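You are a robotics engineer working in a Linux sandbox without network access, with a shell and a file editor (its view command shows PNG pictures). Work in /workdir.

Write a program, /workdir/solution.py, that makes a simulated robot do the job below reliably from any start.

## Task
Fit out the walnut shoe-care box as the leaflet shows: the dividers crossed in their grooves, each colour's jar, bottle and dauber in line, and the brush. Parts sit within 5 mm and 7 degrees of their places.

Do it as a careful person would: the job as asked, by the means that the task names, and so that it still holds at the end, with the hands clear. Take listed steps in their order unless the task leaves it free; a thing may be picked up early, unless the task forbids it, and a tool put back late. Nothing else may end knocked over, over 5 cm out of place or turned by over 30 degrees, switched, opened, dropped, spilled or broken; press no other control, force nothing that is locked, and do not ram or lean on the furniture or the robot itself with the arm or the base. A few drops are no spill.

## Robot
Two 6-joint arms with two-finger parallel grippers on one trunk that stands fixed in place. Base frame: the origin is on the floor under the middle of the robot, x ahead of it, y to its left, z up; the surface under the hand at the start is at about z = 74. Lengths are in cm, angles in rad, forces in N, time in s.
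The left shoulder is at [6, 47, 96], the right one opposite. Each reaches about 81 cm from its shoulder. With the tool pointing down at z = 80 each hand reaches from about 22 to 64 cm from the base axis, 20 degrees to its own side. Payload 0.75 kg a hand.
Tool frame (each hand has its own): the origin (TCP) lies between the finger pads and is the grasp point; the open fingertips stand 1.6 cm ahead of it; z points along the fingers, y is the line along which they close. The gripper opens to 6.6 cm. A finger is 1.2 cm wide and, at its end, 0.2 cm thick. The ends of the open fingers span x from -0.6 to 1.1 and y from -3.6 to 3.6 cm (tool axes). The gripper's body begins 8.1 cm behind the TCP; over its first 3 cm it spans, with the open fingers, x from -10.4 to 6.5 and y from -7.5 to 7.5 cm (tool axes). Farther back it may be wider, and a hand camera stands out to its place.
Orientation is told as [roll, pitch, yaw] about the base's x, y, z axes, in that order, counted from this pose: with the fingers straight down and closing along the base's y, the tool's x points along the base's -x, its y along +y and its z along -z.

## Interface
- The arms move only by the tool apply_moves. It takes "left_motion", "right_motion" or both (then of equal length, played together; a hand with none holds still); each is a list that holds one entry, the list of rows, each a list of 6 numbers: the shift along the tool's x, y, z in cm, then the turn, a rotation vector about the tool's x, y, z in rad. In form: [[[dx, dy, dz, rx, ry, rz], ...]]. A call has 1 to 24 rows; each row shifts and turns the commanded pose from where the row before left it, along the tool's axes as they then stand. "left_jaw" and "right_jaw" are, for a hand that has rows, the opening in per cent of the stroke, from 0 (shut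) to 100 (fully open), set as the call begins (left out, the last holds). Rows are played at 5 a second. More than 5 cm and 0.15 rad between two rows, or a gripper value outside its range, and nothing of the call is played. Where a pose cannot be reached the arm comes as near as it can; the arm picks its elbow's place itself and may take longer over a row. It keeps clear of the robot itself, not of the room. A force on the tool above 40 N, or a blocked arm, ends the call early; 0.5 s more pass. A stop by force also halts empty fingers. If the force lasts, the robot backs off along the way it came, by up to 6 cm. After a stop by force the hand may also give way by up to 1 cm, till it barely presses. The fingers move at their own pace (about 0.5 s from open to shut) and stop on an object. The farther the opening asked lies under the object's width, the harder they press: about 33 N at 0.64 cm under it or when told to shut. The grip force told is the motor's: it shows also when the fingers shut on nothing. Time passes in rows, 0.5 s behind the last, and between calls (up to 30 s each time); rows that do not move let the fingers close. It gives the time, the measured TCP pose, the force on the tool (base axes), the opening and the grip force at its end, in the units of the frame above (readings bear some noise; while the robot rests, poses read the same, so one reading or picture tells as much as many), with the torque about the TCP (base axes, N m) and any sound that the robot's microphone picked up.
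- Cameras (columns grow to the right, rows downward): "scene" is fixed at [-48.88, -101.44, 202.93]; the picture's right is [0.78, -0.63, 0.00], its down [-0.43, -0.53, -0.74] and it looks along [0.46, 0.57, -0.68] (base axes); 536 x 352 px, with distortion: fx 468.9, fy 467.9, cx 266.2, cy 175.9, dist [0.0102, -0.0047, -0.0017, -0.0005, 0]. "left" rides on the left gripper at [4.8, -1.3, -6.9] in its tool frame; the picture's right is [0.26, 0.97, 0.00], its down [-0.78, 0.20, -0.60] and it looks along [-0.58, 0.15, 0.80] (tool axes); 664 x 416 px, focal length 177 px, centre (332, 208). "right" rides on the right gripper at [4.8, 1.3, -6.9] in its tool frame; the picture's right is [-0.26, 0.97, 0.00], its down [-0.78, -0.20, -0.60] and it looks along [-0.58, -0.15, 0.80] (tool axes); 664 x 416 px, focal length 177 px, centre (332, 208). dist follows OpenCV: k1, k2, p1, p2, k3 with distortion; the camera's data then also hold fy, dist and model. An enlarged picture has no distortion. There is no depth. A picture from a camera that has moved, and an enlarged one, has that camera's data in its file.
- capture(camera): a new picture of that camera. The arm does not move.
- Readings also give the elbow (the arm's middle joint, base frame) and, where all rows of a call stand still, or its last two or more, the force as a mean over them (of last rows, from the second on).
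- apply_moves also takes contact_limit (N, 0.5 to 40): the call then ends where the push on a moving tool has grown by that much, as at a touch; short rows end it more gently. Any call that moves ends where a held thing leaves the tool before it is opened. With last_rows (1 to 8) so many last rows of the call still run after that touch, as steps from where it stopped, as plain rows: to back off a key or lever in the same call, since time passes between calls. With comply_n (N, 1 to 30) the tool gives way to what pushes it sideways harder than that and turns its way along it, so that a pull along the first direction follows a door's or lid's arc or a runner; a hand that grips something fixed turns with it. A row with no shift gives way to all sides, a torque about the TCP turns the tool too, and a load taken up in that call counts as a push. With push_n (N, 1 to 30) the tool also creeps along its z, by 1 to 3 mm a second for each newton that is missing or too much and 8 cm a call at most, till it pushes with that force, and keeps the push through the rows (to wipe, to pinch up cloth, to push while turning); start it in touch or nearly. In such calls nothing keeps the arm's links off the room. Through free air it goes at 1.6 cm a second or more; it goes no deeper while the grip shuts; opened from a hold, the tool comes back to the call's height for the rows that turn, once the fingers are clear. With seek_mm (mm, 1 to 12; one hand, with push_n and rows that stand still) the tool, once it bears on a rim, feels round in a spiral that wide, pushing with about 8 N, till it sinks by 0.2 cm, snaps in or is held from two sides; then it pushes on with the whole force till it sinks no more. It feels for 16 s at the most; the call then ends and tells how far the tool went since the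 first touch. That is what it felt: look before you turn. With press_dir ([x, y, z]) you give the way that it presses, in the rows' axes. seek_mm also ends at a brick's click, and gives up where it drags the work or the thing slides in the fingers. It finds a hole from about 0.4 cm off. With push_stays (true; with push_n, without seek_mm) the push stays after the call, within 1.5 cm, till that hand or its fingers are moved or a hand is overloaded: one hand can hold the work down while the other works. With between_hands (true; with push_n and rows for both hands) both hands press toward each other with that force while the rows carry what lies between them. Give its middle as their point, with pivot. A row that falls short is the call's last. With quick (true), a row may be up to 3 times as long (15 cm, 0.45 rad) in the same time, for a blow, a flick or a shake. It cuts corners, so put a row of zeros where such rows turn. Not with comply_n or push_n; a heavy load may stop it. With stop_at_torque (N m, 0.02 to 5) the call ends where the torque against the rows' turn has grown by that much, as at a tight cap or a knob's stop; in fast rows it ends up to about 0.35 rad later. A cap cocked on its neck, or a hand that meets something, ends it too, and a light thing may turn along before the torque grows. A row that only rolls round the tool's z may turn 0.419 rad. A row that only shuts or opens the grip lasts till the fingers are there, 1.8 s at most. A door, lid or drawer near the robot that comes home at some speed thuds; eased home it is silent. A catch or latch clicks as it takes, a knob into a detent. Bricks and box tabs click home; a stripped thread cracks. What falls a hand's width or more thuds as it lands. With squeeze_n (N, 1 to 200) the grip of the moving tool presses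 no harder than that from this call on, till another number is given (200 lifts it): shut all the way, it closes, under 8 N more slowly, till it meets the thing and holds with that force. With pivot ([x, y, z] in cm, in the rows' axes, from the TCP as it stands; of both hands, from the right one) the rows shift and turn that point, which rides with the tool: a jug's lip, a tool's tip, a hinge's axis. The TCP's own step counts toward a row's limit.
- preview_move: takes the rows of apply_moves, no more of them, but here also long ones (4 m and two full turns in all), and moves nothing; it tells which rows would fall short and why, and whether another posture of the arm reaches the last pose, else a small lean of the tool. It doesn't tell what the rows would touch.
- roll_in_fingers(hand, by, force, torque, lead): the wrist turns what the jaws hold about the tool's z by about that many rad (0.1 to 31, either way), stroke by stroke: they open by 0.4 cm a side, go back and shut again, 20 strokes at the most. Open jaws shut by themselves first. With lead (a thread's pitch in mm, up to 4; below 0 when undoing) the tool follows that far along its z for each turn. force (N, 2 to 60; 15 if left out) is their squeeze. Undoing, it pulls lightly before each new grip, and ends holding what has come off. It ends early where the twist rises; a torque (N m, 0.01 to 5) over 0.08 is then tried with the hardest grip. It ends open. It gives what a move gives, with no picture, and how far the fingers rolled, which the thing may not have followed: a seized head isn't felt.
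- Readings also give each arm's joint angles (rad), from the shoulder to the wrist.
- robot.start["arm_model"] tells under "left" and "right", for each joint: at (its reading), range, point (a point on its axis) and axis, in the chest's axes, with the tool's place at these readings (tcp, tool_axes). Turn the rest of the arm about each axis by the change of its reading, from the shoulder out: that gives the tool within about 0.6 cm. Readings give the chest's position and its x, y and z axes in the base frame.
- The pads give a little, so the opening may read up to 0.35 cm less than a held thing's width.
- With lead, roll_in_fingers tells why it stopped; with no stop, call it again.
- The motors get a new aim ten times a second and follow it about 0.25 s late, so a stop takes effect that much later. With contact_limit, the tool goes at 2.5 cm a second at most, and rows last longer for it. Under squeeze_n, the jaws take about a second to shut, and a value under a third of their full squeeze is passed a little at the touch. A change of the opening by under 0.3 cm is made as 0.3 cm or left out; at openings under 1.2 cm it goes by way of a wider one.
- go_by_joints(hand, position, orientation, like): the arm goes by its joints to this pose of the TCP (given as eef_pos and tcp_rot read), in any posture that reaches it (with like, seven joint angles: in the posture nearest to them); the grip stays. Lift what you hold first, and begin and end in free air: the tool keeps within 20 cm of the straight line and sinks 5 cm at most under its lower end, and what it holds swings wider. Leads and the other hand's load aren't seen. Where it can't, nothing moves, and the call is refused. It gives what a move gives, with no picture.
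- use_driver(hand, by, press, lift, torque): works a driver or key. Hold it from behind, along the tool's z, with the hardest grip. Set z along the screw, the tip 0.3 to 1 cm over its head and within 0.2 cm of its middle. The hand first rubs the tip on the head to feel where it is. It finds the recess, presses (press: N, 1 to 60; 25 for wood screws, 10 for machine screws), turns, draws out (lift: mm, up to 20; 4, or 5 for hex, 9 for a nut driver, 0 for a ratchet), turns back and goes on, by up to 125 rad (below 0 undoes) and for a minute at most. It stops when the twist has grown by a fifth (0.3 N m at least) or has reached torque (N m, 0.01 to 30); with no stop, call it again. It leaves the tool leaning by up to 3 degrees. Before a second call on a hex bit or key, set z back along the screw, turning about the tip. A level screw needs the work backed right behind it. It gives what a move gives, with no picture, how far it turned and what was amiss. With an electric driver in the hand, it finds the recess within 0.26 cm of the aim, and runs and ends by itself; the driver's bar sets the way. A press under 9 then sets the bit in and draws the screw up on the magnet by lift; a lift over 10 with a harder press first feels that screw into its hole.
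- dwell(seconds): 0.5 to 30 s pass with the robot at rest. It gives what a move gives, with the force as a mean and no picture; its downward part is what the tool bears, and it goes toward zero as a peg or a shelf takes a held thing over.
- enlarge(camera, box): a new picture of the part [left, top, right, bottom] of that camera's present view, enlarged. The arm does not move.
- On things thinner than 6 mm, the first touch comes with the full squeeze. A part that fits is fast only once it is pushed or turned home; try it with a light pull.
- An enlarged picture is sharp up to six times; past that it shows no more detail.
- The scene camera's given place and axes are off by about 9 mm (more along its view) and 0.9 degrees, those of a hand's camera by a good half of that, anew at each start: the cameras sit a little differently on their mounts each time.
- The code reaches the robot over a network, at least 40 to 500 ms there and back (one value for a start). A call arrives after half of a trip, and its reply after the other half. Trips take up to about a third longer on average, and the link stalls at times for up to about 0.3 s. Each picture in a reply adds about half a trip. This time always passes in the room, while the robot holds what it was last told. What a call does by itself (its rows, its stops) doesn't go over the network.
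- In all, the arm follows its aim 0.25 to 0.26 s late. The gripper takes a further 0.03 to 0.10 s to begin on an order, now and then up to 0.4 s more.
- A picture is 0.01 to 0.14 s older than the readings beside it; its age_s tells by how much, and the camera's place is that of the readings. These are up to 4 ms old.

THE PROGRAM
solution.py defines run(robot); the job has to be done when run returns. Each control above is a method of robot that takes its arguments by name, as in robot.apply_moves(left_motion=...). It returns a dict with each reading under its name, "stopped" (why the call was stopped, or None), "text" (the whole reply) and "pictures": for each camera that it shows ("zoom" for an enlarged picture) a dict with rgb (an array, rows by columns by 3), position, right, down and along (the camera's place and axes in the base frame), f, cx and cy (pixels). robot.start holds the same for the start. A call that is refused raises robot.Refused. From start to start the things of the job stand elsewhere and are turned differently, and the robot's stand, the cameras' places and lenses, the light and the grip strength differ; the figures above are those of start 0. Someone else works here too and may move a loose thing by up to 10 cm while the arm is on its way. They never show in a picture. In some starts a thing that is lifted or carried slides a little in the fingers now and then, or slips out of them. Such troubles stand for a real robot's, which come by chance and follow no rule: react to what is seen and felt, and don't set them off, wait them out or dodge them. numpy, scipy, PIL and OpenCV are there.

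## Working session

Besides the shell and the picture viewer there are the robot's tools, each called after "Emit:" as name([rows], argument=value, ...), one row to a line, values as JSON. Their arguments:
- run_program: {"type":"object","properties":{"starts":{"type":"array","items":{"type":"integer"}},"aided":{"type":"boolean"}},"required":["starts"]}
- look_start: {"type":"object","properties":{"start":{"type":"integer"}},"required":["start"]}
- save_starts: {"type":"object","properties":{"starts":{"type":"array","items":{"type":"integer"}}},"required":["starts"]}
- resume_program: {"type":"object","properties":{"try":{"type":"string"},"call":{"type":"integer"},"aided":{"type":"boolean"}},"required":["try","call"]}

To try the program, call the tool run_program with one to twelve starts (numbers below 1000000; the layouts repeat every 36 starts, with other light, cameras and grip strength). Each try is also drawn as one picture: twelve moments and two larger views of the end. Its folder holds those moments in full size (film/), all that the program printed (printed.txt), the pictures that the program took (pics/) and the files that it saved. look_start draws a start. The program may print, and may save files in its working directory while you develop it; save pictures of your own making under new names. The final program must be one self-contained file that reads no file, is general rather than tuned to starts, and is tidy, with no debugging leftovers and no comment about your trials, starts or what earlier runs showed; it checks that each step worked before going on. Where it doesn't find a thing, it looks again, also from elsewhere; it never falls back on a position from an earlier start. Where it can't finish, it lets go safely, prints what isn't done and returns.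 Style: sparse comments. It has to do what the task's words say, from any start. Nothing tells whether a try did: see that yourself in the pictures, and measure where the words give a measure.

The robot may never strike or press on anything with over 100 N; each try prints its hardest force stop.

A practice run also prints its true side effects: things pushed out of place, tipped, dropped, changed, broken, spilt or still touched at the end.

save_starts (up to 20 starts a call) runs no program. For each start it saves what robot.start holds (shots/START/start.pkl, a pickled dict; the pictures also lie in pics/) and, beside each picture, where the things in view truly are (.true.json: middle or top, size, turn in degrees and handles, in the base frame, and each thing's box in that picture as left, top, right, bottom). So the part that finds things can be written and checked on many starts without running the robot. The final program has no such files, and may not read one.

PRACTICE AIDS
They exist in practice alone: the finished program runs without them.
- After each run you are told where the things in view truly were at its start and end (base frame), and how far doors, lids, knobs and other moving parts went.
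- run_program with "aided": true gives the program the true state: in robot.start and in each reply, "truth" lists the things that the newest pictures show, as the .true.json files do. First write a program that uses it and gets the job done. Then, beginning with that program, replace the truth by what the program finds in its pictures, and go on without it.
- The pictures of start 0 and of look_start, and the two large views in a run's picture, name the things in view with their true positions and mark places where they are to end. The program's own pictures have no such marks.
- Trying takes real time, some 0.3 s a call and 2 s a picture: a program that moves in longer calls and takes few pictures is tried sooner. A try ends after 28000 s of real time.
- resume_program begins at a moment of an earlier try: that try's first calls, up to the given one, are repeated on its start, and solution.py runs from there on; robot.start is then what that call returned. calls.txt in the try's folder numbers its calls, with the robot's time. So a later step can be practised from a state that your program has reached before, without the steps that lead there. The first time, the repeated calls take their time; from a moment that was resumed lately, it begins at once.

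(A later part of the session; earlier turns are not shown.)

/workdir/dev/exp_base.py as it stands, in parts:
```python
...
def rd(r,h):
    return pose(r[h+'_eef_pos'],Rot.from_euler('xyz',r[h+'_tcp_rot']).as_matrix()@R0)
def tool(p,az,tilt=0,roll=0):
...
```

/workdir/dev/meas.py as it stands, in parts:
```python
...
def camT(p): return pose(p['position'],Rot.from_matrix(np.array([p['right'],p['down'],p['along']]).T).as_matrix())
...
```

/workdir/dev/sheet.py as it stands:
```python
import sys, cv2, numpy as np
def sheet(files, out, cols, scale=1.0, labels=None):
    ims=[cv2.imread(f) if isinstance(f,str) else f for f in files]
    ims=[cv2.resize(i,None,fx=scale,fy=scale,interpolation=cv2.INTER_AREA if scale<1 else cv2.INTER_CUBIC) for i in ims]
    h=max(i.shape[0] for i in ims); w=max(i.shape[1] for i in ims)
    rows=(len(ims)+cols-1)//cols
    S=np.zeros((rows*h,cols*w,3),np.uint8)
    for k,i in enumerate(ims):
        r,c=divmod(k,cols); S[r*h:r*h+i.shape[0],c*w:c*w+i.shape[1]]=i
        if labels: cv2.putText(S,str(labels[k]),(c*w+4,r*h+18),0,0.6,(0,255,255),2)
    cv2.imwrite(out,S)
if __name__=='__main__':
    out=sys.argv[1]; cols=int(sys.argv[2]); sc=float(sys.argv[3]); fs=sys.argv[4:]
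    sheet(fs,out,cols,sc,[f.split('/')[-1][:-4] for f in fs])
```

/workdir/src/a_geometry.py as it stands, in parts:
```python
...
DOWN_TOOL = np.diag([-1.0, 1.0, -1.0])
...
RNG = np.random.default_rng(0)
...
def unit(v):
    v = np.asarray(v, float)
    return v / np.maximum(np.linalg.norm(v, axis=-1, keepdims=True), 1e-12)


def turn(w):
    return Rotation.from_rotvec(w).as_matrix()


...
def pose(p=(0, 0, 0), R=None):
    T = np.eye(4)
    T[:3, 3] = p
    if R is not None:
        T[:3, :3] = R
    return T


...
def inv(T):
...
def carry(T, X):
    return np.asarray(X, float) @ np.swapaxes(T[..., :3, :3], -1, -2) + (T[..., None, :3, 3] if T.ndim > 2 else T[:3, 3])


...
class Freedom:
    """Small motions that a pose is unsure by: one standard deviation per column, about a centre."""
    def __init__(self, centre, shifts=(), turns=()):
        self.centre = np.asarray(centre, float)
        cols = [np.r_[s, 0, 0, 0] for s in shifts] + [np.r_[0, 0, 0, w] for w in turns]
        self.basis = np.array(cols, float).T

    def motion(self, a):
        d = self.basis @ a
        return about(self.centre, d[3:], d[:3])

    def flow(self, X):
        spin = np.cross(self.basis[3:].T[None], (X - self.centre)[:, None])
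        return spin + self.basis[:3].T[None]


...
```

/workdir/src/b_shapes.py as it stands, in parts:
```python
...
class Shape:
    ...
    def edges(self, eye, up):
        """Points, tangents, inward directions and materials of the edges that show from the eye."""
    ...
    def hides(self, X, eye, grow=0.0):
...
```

View /workdir/view/a.png

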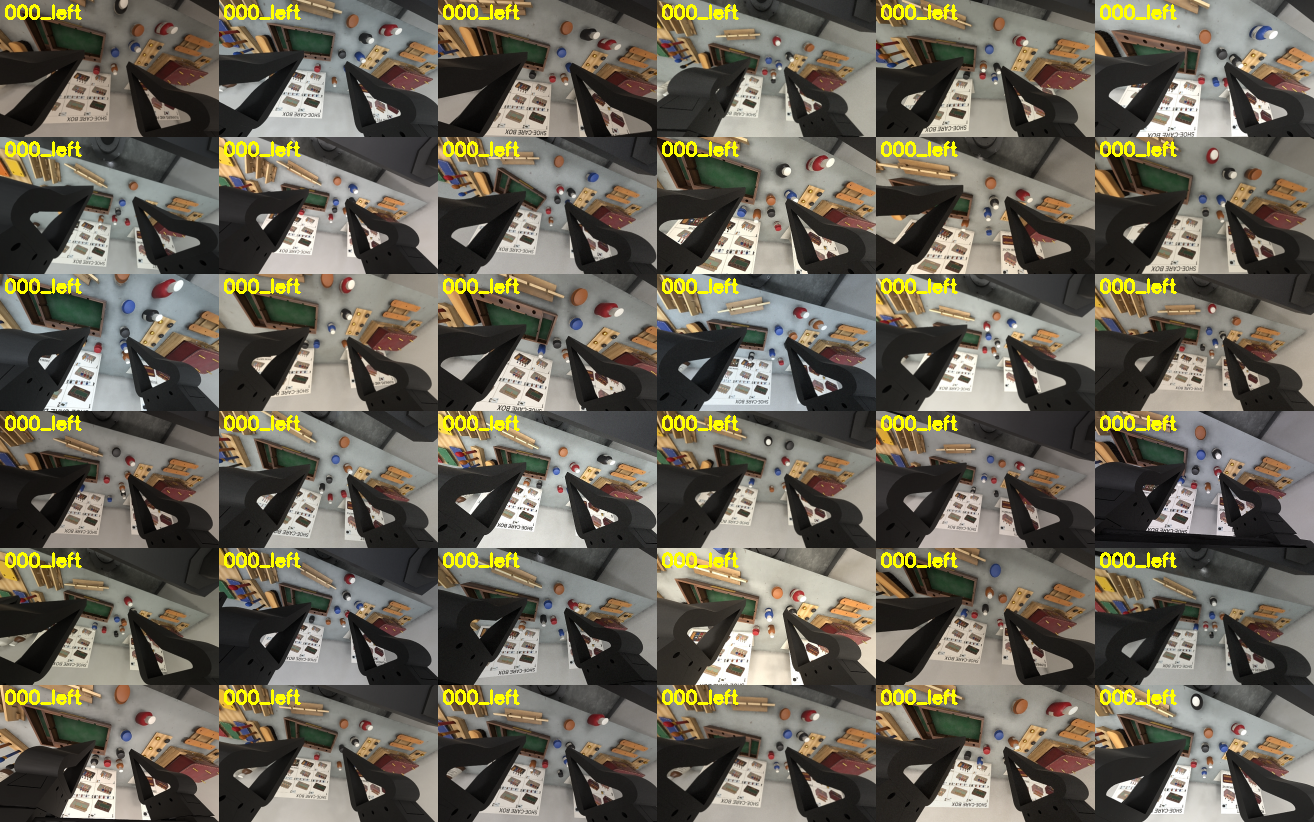

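```bash
cd /workdir && cat > dev/t3.py <<'E'
import json,glob,numpy as np,pickle,sys
sys.path.insert(0,'dev')
from exp_base import *
from meas import camT
for s in list(range(0,36,3))+[1,7,22]:
    st=pickle.load(open(f'shots/{s}/start.pkl','rb'))
    o=[]
    for h in('left','right'):
        p=st['pictures'][h]; M=np.linalg.inv(rd(st,h))@camT(p)
        o+=[M[:3,3].round(2),M[:3,2].round(3),M[:3,0].round(3),round(p['f'],1),p['cx'],p['cy']]
    print(s,*o)
print([k for k in p.keys()])
print(open('shots/3/pics/000_left.json').read())
E
python3 dev/t3.py
```

```text
0 [ 4.78 -1.26 -6.95] [-0.576  0.153  0.803] [ 0.255  0.967 -0.001] 177.1 332.0 208.0 [ 4.78  1.34 -6.88] [-0.576 -0.152  0.803] [-0.255  0.967 -0.   ] 177.1 332.0 208.0
3 [ 4.54 -1.23 -6.63] [-0.577  0.153  0.802] [0.256 0.967 0.001] 177.1 332.0 208.0 [ 4.76  1.2  -6.91] [-0.577 -0.153  0.802] [-0.256  0.967  0.001] 177.1 332.0 208.0
6 [ 4.76 -1.25 -6.96] [-0.577  0.153  0.802] [0.256 0.967 0.   ] 177.1 332.0 208.0 [ 4.72  1.34 -6.89] [-0.577 -0.153  0.802] [-0.256  0.967 -0.   ] 177.1 332.0 208.0
9 [ 4.76 -1.28 -6.95] [-0.577  0.153  0.802] [0.258 0.966 0.001] 177.1 332.0 208.0 [ 4.86  1.24 -6.89] [-0.578 -0.154  0.801] [-0.256  0.967  0.001] 177.1 332.0 208.0
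12 [ 4.78 -1.29 -6.94] [-0.578  0.152  0.802] [0.256 0.967 0.001] 177.1 332.0 208.0 [ 4.86  1.23 -6.88] [-0.578 -0.152  0.802] [-0.255  0.967 -0.001] 177.1 332.0 208.0
15 [ 4.8  -1.27 -6.94] [-0.576  0.154  0.803] [ 0.257  0.966 -0.   ] 177.1 332.0 208.0 [ 4.71  1.29 -6.87] [-0.576 -0.153  0.803] [-0.256  0.967  0.001] 177.1 332.0 208.0
18 [ 4.81 -1.28 -6.97] [-0.577  0.152  0.802] [0.255 0.967 0.001] 177.1 332.0 208.0 [ 4.84  1.29 -6.88] [-0.577 -0.153  0.802] [-0.257  0.967  0.   ] 177.1 332.0 208.0
21 [ 4.78 -1.25 -6.94] [-0.578  0.153  0.802] [0.256 0.967 0.   ] 177.1 332.0 208.0 [ 4.72  1.22 -6.86] [-0.578 -0.153  0.802] [-0.255  0.967  0.001] 177.1 332.0 208.0
24 [ 4.75 -1.25 -6.93] [-0.578  0.153  0.802] [0.257 0.966 0.   ] 177.1 332.0 208.0 [ 4.67  1.23 -6.89] [-0.577 -0.153  0.802] [-0.256  0.967  0.001] 177.1 332.0 208.0
27 [ 4.79 -1.25 -6.93] [-0.576  0.153  0.803] [ 0.256  0.967 -0.   ] 177.1 332.0 208.0 [ 4.78  1.33 -6.9 ] [-0.577 -0.152  0.802] [-0.256  0.967 -0.001] 177.1 332.0 208.0
30 [ 4.77 -1.29 -6.94] [-0.577  0.153  0.802] [0.257 0.966 0.   ] 177.1 332.0 208.0 [ 4.7   1.16 -6.77] [-0.576 -0.153  0.803] [-0.257  0.966 -0.001] 177.1 332.0 208.0
33 [ 4.79 -1.25 -6.95] [-0.576  0.151  0.803] [0.256 0.967 0.002] 177.1 332.0 208.0 [ 4.86  1.37 -6.86] [-0.578 -0.153  0.802] [-0.255  0.967  0.001] 177.1 332.0 208.0
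1 [ 4.82 -1.23 -6.94] [-0.578  0.152  0.802] [0.254 0.967 0.   ] 177.1 332.0 208.0 [ 4.7   1.33 -6.89] [-0.577 -0.154  0.802] [-0.258  0.966  0.001] 177.1 332.0 208.0
7 [ 4.77 -1.3  -6.94] [-0.577  0.153  0.802] [0.258 0.966 0.001] 177.1 332.0 208.0 [ 4.86  1.22 -6.89] [-0.578 -0.153  0.802] [-0.256  0.967 -0.   ] 177.1 332.0 208.0
22 [ 4.79 -1.21 -6.98] [-0.578  0.152  0.802] [0.255 0.967 0.001] 177.1 332.0 208.0 [ 4.69  1.31 -6.88] [-0.577 -0.152  0.802] [-0.256  0.967 -0.001] 177.1 332.0 208.0
['position', 'right', 'down', 'along', 'f', 'cx', 'cy', 'age_s', 'rgb']
{"position": [28.14, 12.57, 112.24], "right": [-0.2544, 0.9671, 0.0108], "down": [0.7798, 0.1985, 0.5938], "along": [0.5721, 0.1594, -0.8046], "f": 177.1, "cx": 332.0, "cy": 208.0, "age_s": 0.03}
```

```bash
cd /workdir && python3 dev/sheet.py view/a.png 2 1.0 shots/{2,3,30,23}/pics/000_left.png shots/{2,3}/pics/000_right.png
```

```text
(no output)
```

View /workdir/view/a.png

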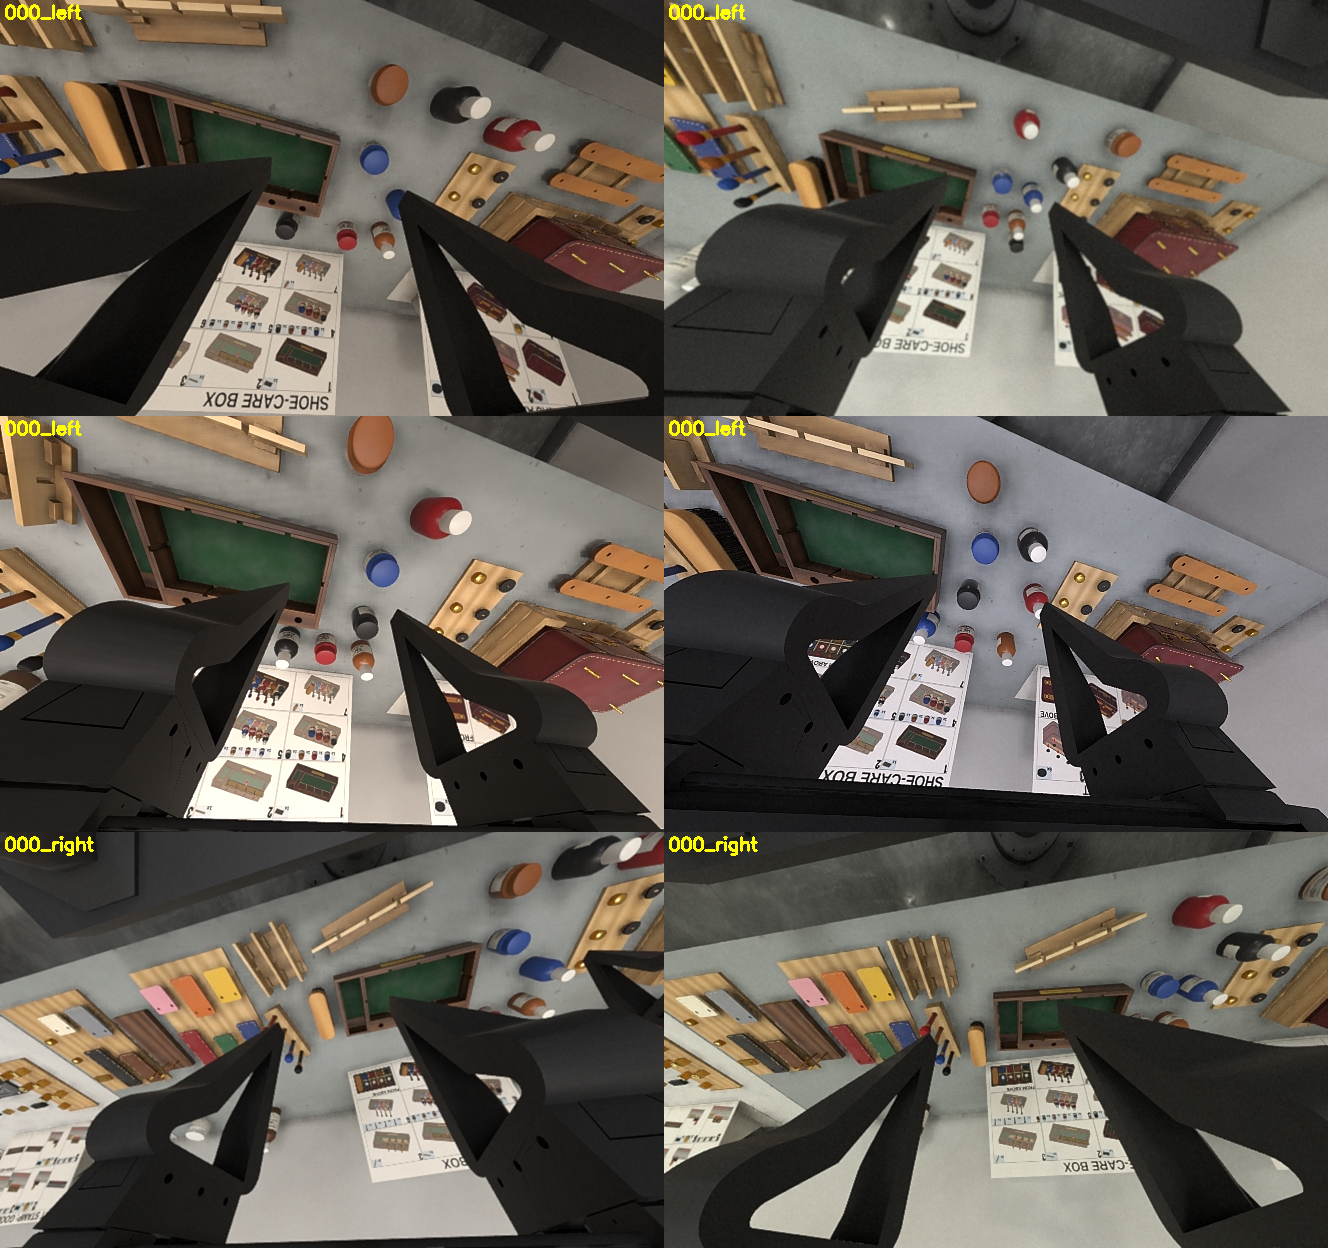

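```bash
cd /workdir && cat > src/c_vision.py <<'E'


# ---------------------------------------------------------------- pictures and fitting

TABLE_COLOUR = np.array([135.0, 145.0, 152.0])
# Shades of each material beside a table of the colour above, and the leeway of their hue.
SHADES = {
    "walnut": ([(120, 85, 72), (85, 58, 46), (55, 38, 25), (30, 22, 17)], 0.10),
    "felt": ([(45, 90, 58), (25, 55, 35), (65, 110, 80)], 0.13),
    "pine": ([(235, 210, 160), (190, 160, 112), (150, 120, 80), (100, 78, 48)], 0.075),
    "beech": ([(240, 185, 120), (190, 140, 85), (135, 95, 55)], 0.075),
    "red": ([(195, 70, 85), (150, 40, 55), (95, 20, 28)], 0.15),
    "brown": ([(200, 130, 90), (150, 85, 45), (95, 52, 25)], 0.11),
    "blue": ([(75, 110, 200), (35, 65, 150), (20, 38, 90)], 0.14),
    "black": ([(72, 76, 82), (40, 42, 45), (18, 19, 20)], 0.09),
    "white": ([(250, 250, 250), (190, 190, 188), (145, 145, 142)], 0.06),
    "finger": ([(38, 39, 41), (20, 21, 22), (8, 8, 8)], 0.12),
}


def hue_space(rgb):
    c = np.log(np.asarray(rgb, np.float32) + 20)
    return np.stack([c[..., 0] - c[..., 1], c[..., 2] - c[..., 1], c.mean(-1)], -1)


def sample(image, uv):
    uv = np.ascontiguousarray(uv, np.float32)
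    flat = uv.reshape(-1, 2)
    padded = np.zeros((-(-len(flat) // 512) * 512, 2), np.float32)
    padded[:len(flat)] = flat
    out = cv2.remap(image, padded.reshape(-1, 512, 2), None, cv2.INTER_LINEAR, borderMode=cv2.BORDER_CONSTANT)
    return out.reshape(-1, *image.shape[2:])[:len(flat)].reshape(uv.shape[:-1] + image.shape[2:])


def table_colour(rgb, free):
    """The commonest greyish colour of a picture."""
    pixels = cv2.blur(rgb, (3, 3))[::3, ::3][free[::3, ::3] > 0]
    d = hue_space(pixels) - hue_space(TABLE_COLOUR)
    fair = (np.abs(d[:, :2]).max(1) < 0.3) & (np.abs(d[:, 2]) < 0.5)
    if fair.sum() < 300:
        return None
    pixels, d = pixels[fair], d[fair] / (0.025, 0.025, 0.15)
    seeds = d[::max(1, len(d) // 150)]
    weights = np.exp(-0.5 * ((d[None, ::4] - seeds[:, None]) ** 2).sum(-1))
    best = weights[weights.sum(1).argmax()]
    return best @ pixels[::4] / best.sum()


class View:
    """A picture, colour-balanced, with the camera's pose and the parts that the fingers leave free."""

    def __init__(self, picture, camera, gain, covers=()):
        self.camera, self.f = camera, picture["f"]
        self.centre = np.array([picture["cx"], picture["cy"]]) - 0.5
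        self.rgb = cv2.GaussianBlur(picture["rgb"].astype(np.float32), (0, 0), 0.6) * np.float32(gain)
        free = np.zeros(self.rgb.shape[:2], np.uint8)
        free[3:-3, 3:-3] = 1
        for points in covers:
            local = self.local(points)
            local[:, 2] = np.maximum(local[:, 2], 0.3)
            hull = cv2.convexHull((self.centre + self.f * local[:, :2] / local[:, 2:]).astype(np.int32))
            cv2.fillConvexPoly(free, hull, 0)
        self.free = free.astype(np.float32)
        self.maps, self.hues = {}, None

    @property
    def eye(self):
        return self.camera[:3, 3]

    def local(self, X):
        return (X - self.eye) @ self.camera[:3, :3]

    def project(self, X):
        c = self.local(X)
        return np.where(c[..., 2:] > 0.5, self.centre + self.f * c[..., :2] / np.maximum(c[..., 2:], 0.5), -1e4)

    def sees(self, X):
        return sample(self.free, self.project(X)) > 0.99

    def likeness(self, material):
        if material not in self.maps:
            if self.hues is None:
                self.hues = hue_space(self.rgb)
            shades, leeway = SHADES[material]
            scale = np.float32([1 / leeway, 1 / leeway, 1 / 0.25])
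            nearest = np.min([cv2.transform(cv2.pow(cv2.transform(self.hues, np.c_[np.diag(scale), -scale * s]), 2),
                                            np.ones((1, 3))) for s in hue_space(shades)], axis=0)
            self.maps[material] = 1 / (1 + (nearest / 4) ** 2)
        return self.maps[material]


class Edges:
    """The model's edges in one view, with the picture's evidence along each edge point's normal."""

    def __init__(self, view, shape, T, freedom, reach, blockers, most):
        E = shape.edges(carry(inv(T), view.eye), T[2, :3])
        X = carry(T, E[:, :3])
        keep = view.sees(X)
        for other, where in blockers:
            back = inv(where)
            keep &= ~other.hides(carry(back, X), carry(back, view.eye), -0.02)
        self.share = keep.mean() if len(keep) else 0.0
        keep = np.flatnonzero(keep)
        keep = keep[np.linspace(0, len(keep) - 1, min(most, len(keep))).astype(int)]
        E, X = E[keep], X[keep]
        self.count = len(X)
        if not self.count:
            return
        uv = view.project(X)
        along = unit(view.project(X + 0.01 * E[:, 3:6] @ T[:3, :3].T) - uv)
        normal = along[:, ::-1] * (1, -1)
        inward = view.project(X + 0.01 * E[:, 6:9] @ T[:3, :3].T) - uv
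        normal *= np.where((normal * inward).sum(1) > 0, -1, 1)[:, None]
        moved = view.project(X[:, None] + 0.01 * freedom.flow(X))
        self.slope = ((moved - uv[:, None]) * normal[:, None]).sum(-1) / 0.01
        self.pixel = view.local(X)[:, 2] / view.f
        self.points, self.uv, self.normal = X, uv, normal
        half = int(np.clip(reach * np.percentile(np.linalg.norm(self.slope, axis=1), 90), 4, 90)) + 3
        self.offsets = np.arange(-half, half + 1.0)
        line = uv[:, None] + normal[:, None] * self.offsets[:, None]
        profile = sum(sample(view.rgb, line + along[:, None] * k) for k in (-1.2, 0, 1.2)) / 3
        step = np.linalg.norm(np.roll(profile, -1, 1) - np.roll(profile, 1, 1), axis=2)
        before, after = np.roll(step, 1, 1), np.roll(step, -1, 1)
        peak = (step > before) & (step >= after) & (np.roll(sample(view.free, line), -1, 1) > 0.99)
        peak[:, :2] = peak[:, -2:] = False
        self.exact = self.offsets + 0.5 * (before - after) / np.minimum(before - 2 * step + after, -1e-6) * peak
        contrast = (step / (profile.mean(2) + 35)) ** 2
        inside = np.zeros_like(step)
        for m in np.unique(E[:, 9]).astype(int):
            rows = E[:, 9] == m
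            inside[rows] = sample(view.likeness(MATERIALS[m]), line[rows])
        inner, outer = np.maximum(np.roll(inside, 1, 1), np.roll(inside, 2, 1)), np.roll(inside, -2, 1)
        self.weight = peak * contrast / (contrast + 0.015) * inner * (1 - 0.3 * outer)

    def votes(self, blur):
        spread = np.exp(-0.5 * (np.arange(-int(3 * blur) - 1, int(3 * blur) + 2) / blur) ** 2)
        return np.minimum(cv2.filter2D(self.weight.astype(np.float32), -1, spread[None], borderType=cv2.BORDER_CONSTANT),
                          cv2.dilate(self.weight.astype(np.float32), np.ones((1, 2 * int(2 * blur) + 3))))

    def match(self, a, width):
        d = self.exact - (self.slope @ a)[:, None]
        fit = self.weight * np.exp(-0.5 * (d / width) ** 2)
        k = np.arange(self.count), fit.argmax(1)
        return d[k], fit[k]


class Fit:
    def __init__(self, motion, score, count, share, information):
        self.motion, self.score, self.count, self.share, self.information = motion, score, count, share, information


def search(sets, size, samples=1500):
    """Coarse alignment: a shrinking cloud of trial motions votes on the edge evidence."""
    cloud = RNG.normal(size=(samples, size)) * 1.1
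    total = sum(e.count for e in sets)
    for _ in range(7):
        spread = np.linalg.cholesky(np.cov(cloud.T).reshape(size, size) + 1e-8 * np.eye(size))
        score = -0.004 * (cloud ** 2).sum(1)
        for e in sets:
            blur = max(0.9, 0.22 * np.median(np.linalg.norm(e.slope @ spread, axis=1)))
            at = np.clip(np.rint(cloud @ e.slope.T - e.offsets[0]).astype(int), 0, len(e.offsets) - 1)
            score += e.votes(blur)[np.arange(e.count), at].sum(1) / total
        elite = cloud[np.argsort(-score)[:samples // 25]]
        jitter = np.linalg.cholesky(np.cov(elite.T).reshape(size, size) + 1e-8 * np.eye(size))
        cloud = elite[RNG.integers(len(elite), size=samples)] + 0.5 * RNG.normal(size=(samples, size)) @ jitter.T
        cloud[0] = elite[0]
    return cloud[0]


def fit(sights, freedom, blockers=(), coarse=True):
    """Moves the shapes in sights, a list of (view, shape, pose), as one body onto the pictures' edges."""
    size = freedom.basis.shape[1]
    a = np.zeros(size)

    def gather(reach, most):
        D = freedom.motion(a)
        here = Freedom(carry(D, freedom.centre))
        here.basis = freedom.basis
        sets = [Edges(view, shape, D @ T, here, reach, blockers, most) for view, shape, T in sights]
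        return [e for e in sets if e.count]

    for reach in ((3.0, 1.0) if coarse else ()):
        sets = gather(reach, max(60, 260 // len(sights)))
        if sum(e.count for e in sets) < 8:
            return Fit(np.eye(4), 0.0, 0, 0.0, np.eye(size))
        for e in sets:
            e.slope *= reach / 3
        a = a + search(sets, size) * reach / 3
    for widths in ((2.5, 2.0, 1.5, 1.5), (1.5, 1.2, 1.0, 1.0)):
        sets = gather(0.3, 900)
        if sum(e.count for e in sets) < 8:
            return Fit(np.eye(4), 0.0, 0, 0.0, np.eye(size))
        step = np.zeros(size)
        for width in widths:
            H, g, found = np.eye(size), -(a + step), 0.0
            for e in sets:
                d, w = e.match(step, width * np.maximum(1, 0.035 / e.pixel)[:, None])
                found += w.sum()
                w = w / (1.0 + (0.05 / e.pixel) ** 2)
                H += e.slope.T @ (e.slope * w[:, None])
                g += e.slope.T @ (w * d)
            step = step + np.linalg.solve(H, g)
        a = a + step
    count = sum(e.count for e in sets)
    return Fit(freedom.motion(a), found / count, count, max(e.share for e in sets), H)
E
sed -i 's/self.basis = np.array(cols, float).T/self.basis = np.array(cols, float).reshape(-1, 6).T/' src/a_geometry.py
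cat > dev/lib.py <<'E'
import glob,sys,pickle,time,json
_src=''.join(open(f).read() for f in sorted(glob.glob('/workdir/src/*.py')))
open('/tmp/all.py','w').write(_src)
exec(compile(_src,'/tmp/all.py','exec'))
sys.path.insert(0,'/workdir/dev')
from sheet import sheet
np.set_printoptions(suppress=True,precision=3,linewidth=190)
def camT(p): return pose(p['position'],Rotation.from_matrix(np.array([p['right'],p['down'],p['along']]).T).as_matrix())
def rd(r,h): return pose(r[h+'_eef_pos'],Rotation.from_euler('xyz',r[h+'_tcp_rot']).as_matrix()@DOWN_TOOL)
def draw(view,items,scale=2,crop=None):
    im=np.clip(view.rgb[...,::-1],0,255).astype(np.uint8).copy()
    im[view.free<.5]//=2
    im=cv2.resize(im,None,fx=scale,fy=scale,interpolation=cv2.INTER_CUBIC)
    allu=[]
    for it in items:
        shape,T=it[:2]; col=it[2] if len(it)>2 else (0,255,255)
        E=shape.edges(carry(inv(T),view.eye),T[2,:3]); u=(view.project(carry(T,E[:,:3]))+.5)*scale
        allu.append(u)
        for x,y in u.astype(int):
            if 0<=x<im.shape[1] and 0<=y<im.shape[0]: im[y,x]=col; im[y-1,x]=col
    if crop is not None:
        u=np.concatenate(allu); u=u[u[:,0]>-1000]; c=np.median(u,0) if len(u) else np.zeros(2)
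        w,h=crop; x=int(np.clip(c[0]-w/2,0,max(0,im.shape[1]-w))); y=int(np.clip(c[1]-h/2,0,max(0,im.shape[0]-h)))
        im=im[y:y+h,x:x+w]
    return im
E
cat > dev/t4.py <<'E'
from lib import *
L=pickle.load(open('runs/009_start1/log.pkl','rb'))
ims=[]
for i in (1,4,7,43):
    ims.append(np.clip(L[i]['pic']['rgb'][...,::-1].astype(float)**.6*11,0,255).astype(np.uint8))
    print(L[i]['box'],L[i]['read'][L[i]['cam']+'_opening'],L[i]['pic']['f'],L[i]['pic']['cx'],L[i]['pic']['cy'])
sheet(ims,'view/a.png',2)
E
python3 dev/t4.py
```

```text
[230, 120, 450, 258] 6.6 533.9 307.9 265.3
[230, 120, 450, 258] 3.3 533.9 307.9 265.3
[230, 120, 450, 258] 0.0 533.9 307.9 265.3
[230, 120, 450, 258] 6.6 533.9 307.9 265.3
```

View /workdir/view/a.png

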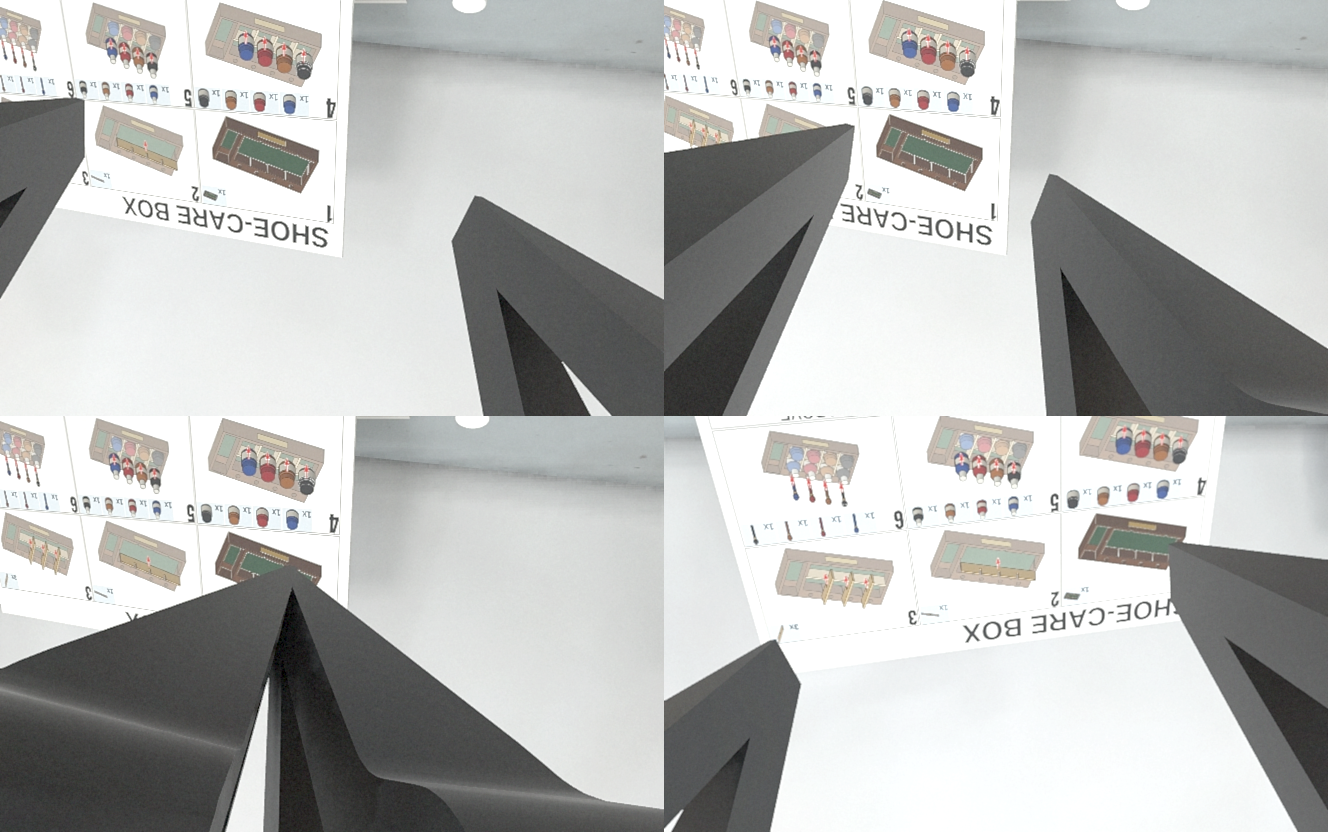

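```bash
cd /workdir && cat > dev/t5.py <<'E'
from lib import *
from scipy.optimize import least_squares
sets=[]
for s in (1,7,22):
    L=pickle.load(open(f'runs/009_start{s}/log.pkl','rb'))
    for h in HANDS:
        ls=[l for l in L if l['cam']==h and l['tag']=='finger']
        M=inv(rd(ls[0]['read'],h))@camT(ls[0]['pic'])
        obs=[]
        for l in ls:
            p=l['pic']; g=cv2.GaussianBlur(p['rgb'].astype(np.float32).mean(2),(0,0),.5)
            G=cv2.resize(g,None,fx=3,fy=3,interpolation=cv2.INTER_LINEAR)
            c,_=cv2.findContours((G<95).astype(np.uint8),cv2.RETR_EXTERNAL,cv2.CHAIN_APPROX_NONE)
            c=np.concatenate([k[:,0] for k in c if len(k)>600]).astype(float)[::4]
            c=(c+.5)/3
            c=c[(c[:,0]>3)&(c[:,0]<661)&(c[:,1]>3)&(c[:,1]<413)]
            obs.append((l['read'][h+'_opening'],(c-[p['cx'],p['cy']])/p['f'],p['f']))
        sets.append((s,h,M,obs))
def verts(g,op,sg,zb=-2.0):
    y0,t0,kin,kout,an,af,w=g; d=1.6-zb
    V=[]
    for dd in (0,d):
        for x in (w+an*dd,-w-af*dd):
            for y in (op/2+y0+kin*dd,op/2+y0+t0+kout*dd): V.append((x,sg*y,1.6-dd))
    return np.array(V)
def segs(g,op,sg,cam):
    V=verts(g,op,sg); c=(V-cam[:3,3])@cam[:3,:3]; u=c[:,:2]/c[:,2:]
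    hull=cv2.convexHull((u*1000).astype(np.float32),returnPoints=False)[:,0]
    return [(a,b) for a,b in zip(hull,np.roll(hull,-1)) if a<4 or b<4],u
def cam_of(M,v): return M@pose(v[:3],turn(v[3:]))
def assoc(g,v,M,obs,tol):
    out=[];cam=cam_of(M,v)
    for op,pts,f in obs:
        for sg in (1,-1):
            ss,u=segs(g,op,sg,cam)
            if op<.5: ss=[(a,b) for a,b in ss if a%2==1 and b%2==1]
            for a,b in ss:
                d=u[b]-u[a]; n=np.linalg.norm(d); d=d/n; t=(pts-u[a])@d/n; e=(pts-u[a])@[d[1],-d[0]]
                k=(t>.1)&(t<.9)&(np.abs(e)<tol)
                if k.any(): out.append((op,sg,a,b,pts[k][::max(1,k.sum()//12)],f))
    return out
def res(g,v,M,A):
    cam=cam_of(M,v);r=[]
    for op,sg,a,b,pts,f in A:
        V=verts(g,op,sg)[[a,b]]; c=(V-cam[:3,3])@cam[:3,:3]; u=c[:,:2]/c[:,2:]; d=unit(u[1]-u[0])
        r.append((pts-u[0])@[d[1],-d[0]]*177*(1.5 if f>200 else 1))
    return np.concatenate(r)
g=np.array([0,.2,.03,.35,.27,.27,.6]); vs=np.zeros((6,6))
for tol in (.08,.05,.03,.02,.01,.006,.006):
    As=[assoc(g,vs[i],M,obs,tol) for i,(s,h,M,obs) in enumerate(sets)]
    def F(x):
        gg=x[:7];r=[(gg-[0,.2,.03,.35,.27,.27,.6])/(np.array([.2,.1,.1,.2,.2,.2,.2])*(.02 if tol>.04 else 1))]
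        for i,(s,h,M,obs) in enumerate(sets):
            v=x[7+6*i:13+6*i]; r+=[res(gg,v,M,As[i]),v/[.5,.5,1,.003,.003,.003]]
        return np.concatenate(r)
    o=least_squares(F,np.r_[g,vs.ravel()],loss='soft_l1',f_scale=.5,max_nfev=12); g=o.x[:7];vs=o.x[7:].reshape(6,6)
    print(tol,g,np.median(np.abs(o.fun)),len(o.fun))
for (s,h,M,obs),v in zip(sets,vs): print(s,h,v[:3],np.degrees(v[3:]),cam_of(M,v)[:3,3])
pickle.dump({(s,h):cam_of(M,v) for (s,h,M,obs),v in zip(sets,vs)},open('dev/mounts.pkl','wb'))
E
time python3 dev/t5.py
```

```text
0.08 [0.031 0.252 0.068 0.39  0.267 0.236 0.502] 1.3640593061049278 3618
0.05 [0.011 0.228 0.087 0.343 0.255 0.301 0.476] 0.5025282259980397 3741
0.03 [0.01  0.123 0.093 0.392 0.225 0.333 0.491] 0.39620770877281075 3552
0.02 [0.013 0.113 0.091 0.39  0.226 0.328 0.495] 0.37546320210080936 3341
0.01 [0.017 0.089 0.088 0.388 0.228 0.324 0.498] 0.365006829738724 3312
0.006 [0.019 0.079 0.088 0.388 0.226 0.327 0.499] 0.35381418222768396 3222
0.006 [0.019 0.076 0.088 0.389 0.227 0.326 0.499] 0.35001565630468806 3217
1 left [0.425 0.358 0.698] [-0.45  -0.122 -0.055] [ 4.27  -0.675 -6.589]
1 right [-0.051 -0.002  0.726] [0.314 0.626 0.304] [ 4.363  1.111 -6.231]
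7 left [ 0.056  0.506 -0.322] [ 0.351 -0.003 -0.607] [ 4.605 -1.161 -7.468]
7 right [-0.498  0.303  0.4  ] [-0.184 -0.553  0.289] [ 4.537  0.636 -6.84 ]
22 left [-0.278  0.301  0.198] [-0.047  0.114 -0.638] [ 4.359 -1.438 -6.983]
22 right [-0.285  0.141 -0.256] [ 0.156  0.452 -0.039] [ 4.843  1.006 -7.129]
real	0m16.515s
user	0m20.626s
sys	0m0.381s
```

```bash
cd /workdir && cat >> dev/t5.py <<'E'
import collections
acc=collections.defaultdict(list)
for i,(s,h,M,obs) in enumerate(sets):
    for A in As[i]:
        r=res(g,vs[i],M,[A]); acc[(A[1],A[2],A[3],A[5]>200)].append((r.mean(),r[0]-r[-1]))
for k,v in sorted(acc.items()): print(k,len(v),np.mean(v,0),np.std(v,0))
L=pickle.load(open('runs/009_start1/log.pkl','rb')); ims=[]
for i in (1,4,3,43):
    l=L[i];p=l['pic'];h=l['cam'];k=HANDS.index(h);cam=cam_of(sets[k][2],vs[k])
    im=np.clip(p['rgb'][...,::-1].astype(float)**.6*11,0,255).astype(np.uint8).copy()
    for sg in (1,-1):
        ss,u=segs(g,l['read'][h+'_opening'],sg,cam); u=((u*p['f']+[p['cx']-.5,p['cy']-.5])*16).astype(int)
        for a,b in ss: cv2.line(im,tuple(map(int,u[a])),tuple(map(int,u[b])),(0,0,255),1,cv2.LINE_AA,4)
    ims.append(im)
sheet(ims,'view/a.png',2)
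E
python3 dev/t5.py | tail -22
```

```text
1 left [0.425 0.358 0.698] [-0.45  -0.122 -0.055] [ 4.27  -0.675 -6.589]
1 right [-0.051 -0.002  0.726] [0.314 0.626 0.304] [ 4.363  1.111 -6.231]
7 left [ 0.056  0.506 -0.322] [ 0.351 -0.003 -0.607] [ 4.605 -1.161 -7.468]
7 right [-0.498  0.303  0.4  ] [-0.184 -0.553  0.289] [ 4.537  0.636 -6.84 ]
22 left [-0.278  0.301  0.198] [-0.047  0.114 -0.638] [ 4.359 -1.438 -6.983]
22 right [-0.285  0.141 -0.256] [ 0.156  0.452 -0.039] [ 4.843  1.006 -7.129]
(-1, np.int32(0), np.int32(2), False) 24 [-0.275  0.052] [0.31  0.781]
(-1, np.int32(0), np.int32(2), True) 12 [0.266 0.296] [0.192 0.753]
(-1, np.int32(1), np.int32(0), False) 17 [-0.532  0.009] [0.413 0.025]
(-1, np.int32(1), np.int32(0), True) 12 [-0.02  -0.166] [0.402 0.29 ]
(-1, np.int32(2), np.int32(6), False) 24 [-0.296  0.216] [0.192 0.4  ]
(-1, np.int32(2), np.int32(6), True) 12 [0.394 0.289] [0.23  0.446]
(-1, np.int32(5), np.int32(1), False) 29 [-0.144  0.036] [0.318 0.537]
(-1, np.int32(5), np.int32(1), True) 18 [0.16  0.144] [0.596 0.67 ]
(1, np.int32(0), np.int32(1), False) 18 [-0.413 -0.041] [0.495 0.077]
(1, np.int32(0), np.int32(1), True) 11 [-0.146  0.153] [0.299 0.274]
(1, np.int32(1), np.int32(5), False) 30 [-0.121 -0.164] [0.312 0.528]
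(1, np.int32(1), np.int32(5), True) 18 [ 0.204 -0.096] [0.444 0.644]
(1, np.int32(2), np.int32(0), False) 24 [-0.241  0.162] [0.343 0.609]
(1, np.int32(2), np.int32(0), True) 12 [ 0.247 -0.054] [0.222 0.558]
(1, np.int32(6), np.int32(2), False) 24 [-0.278  0.051] [0.249 0.413]
(1, np.int32(6), np.int32(2), True) 12 [ 0.406 -0.18 ] [0.287 0.537]
```

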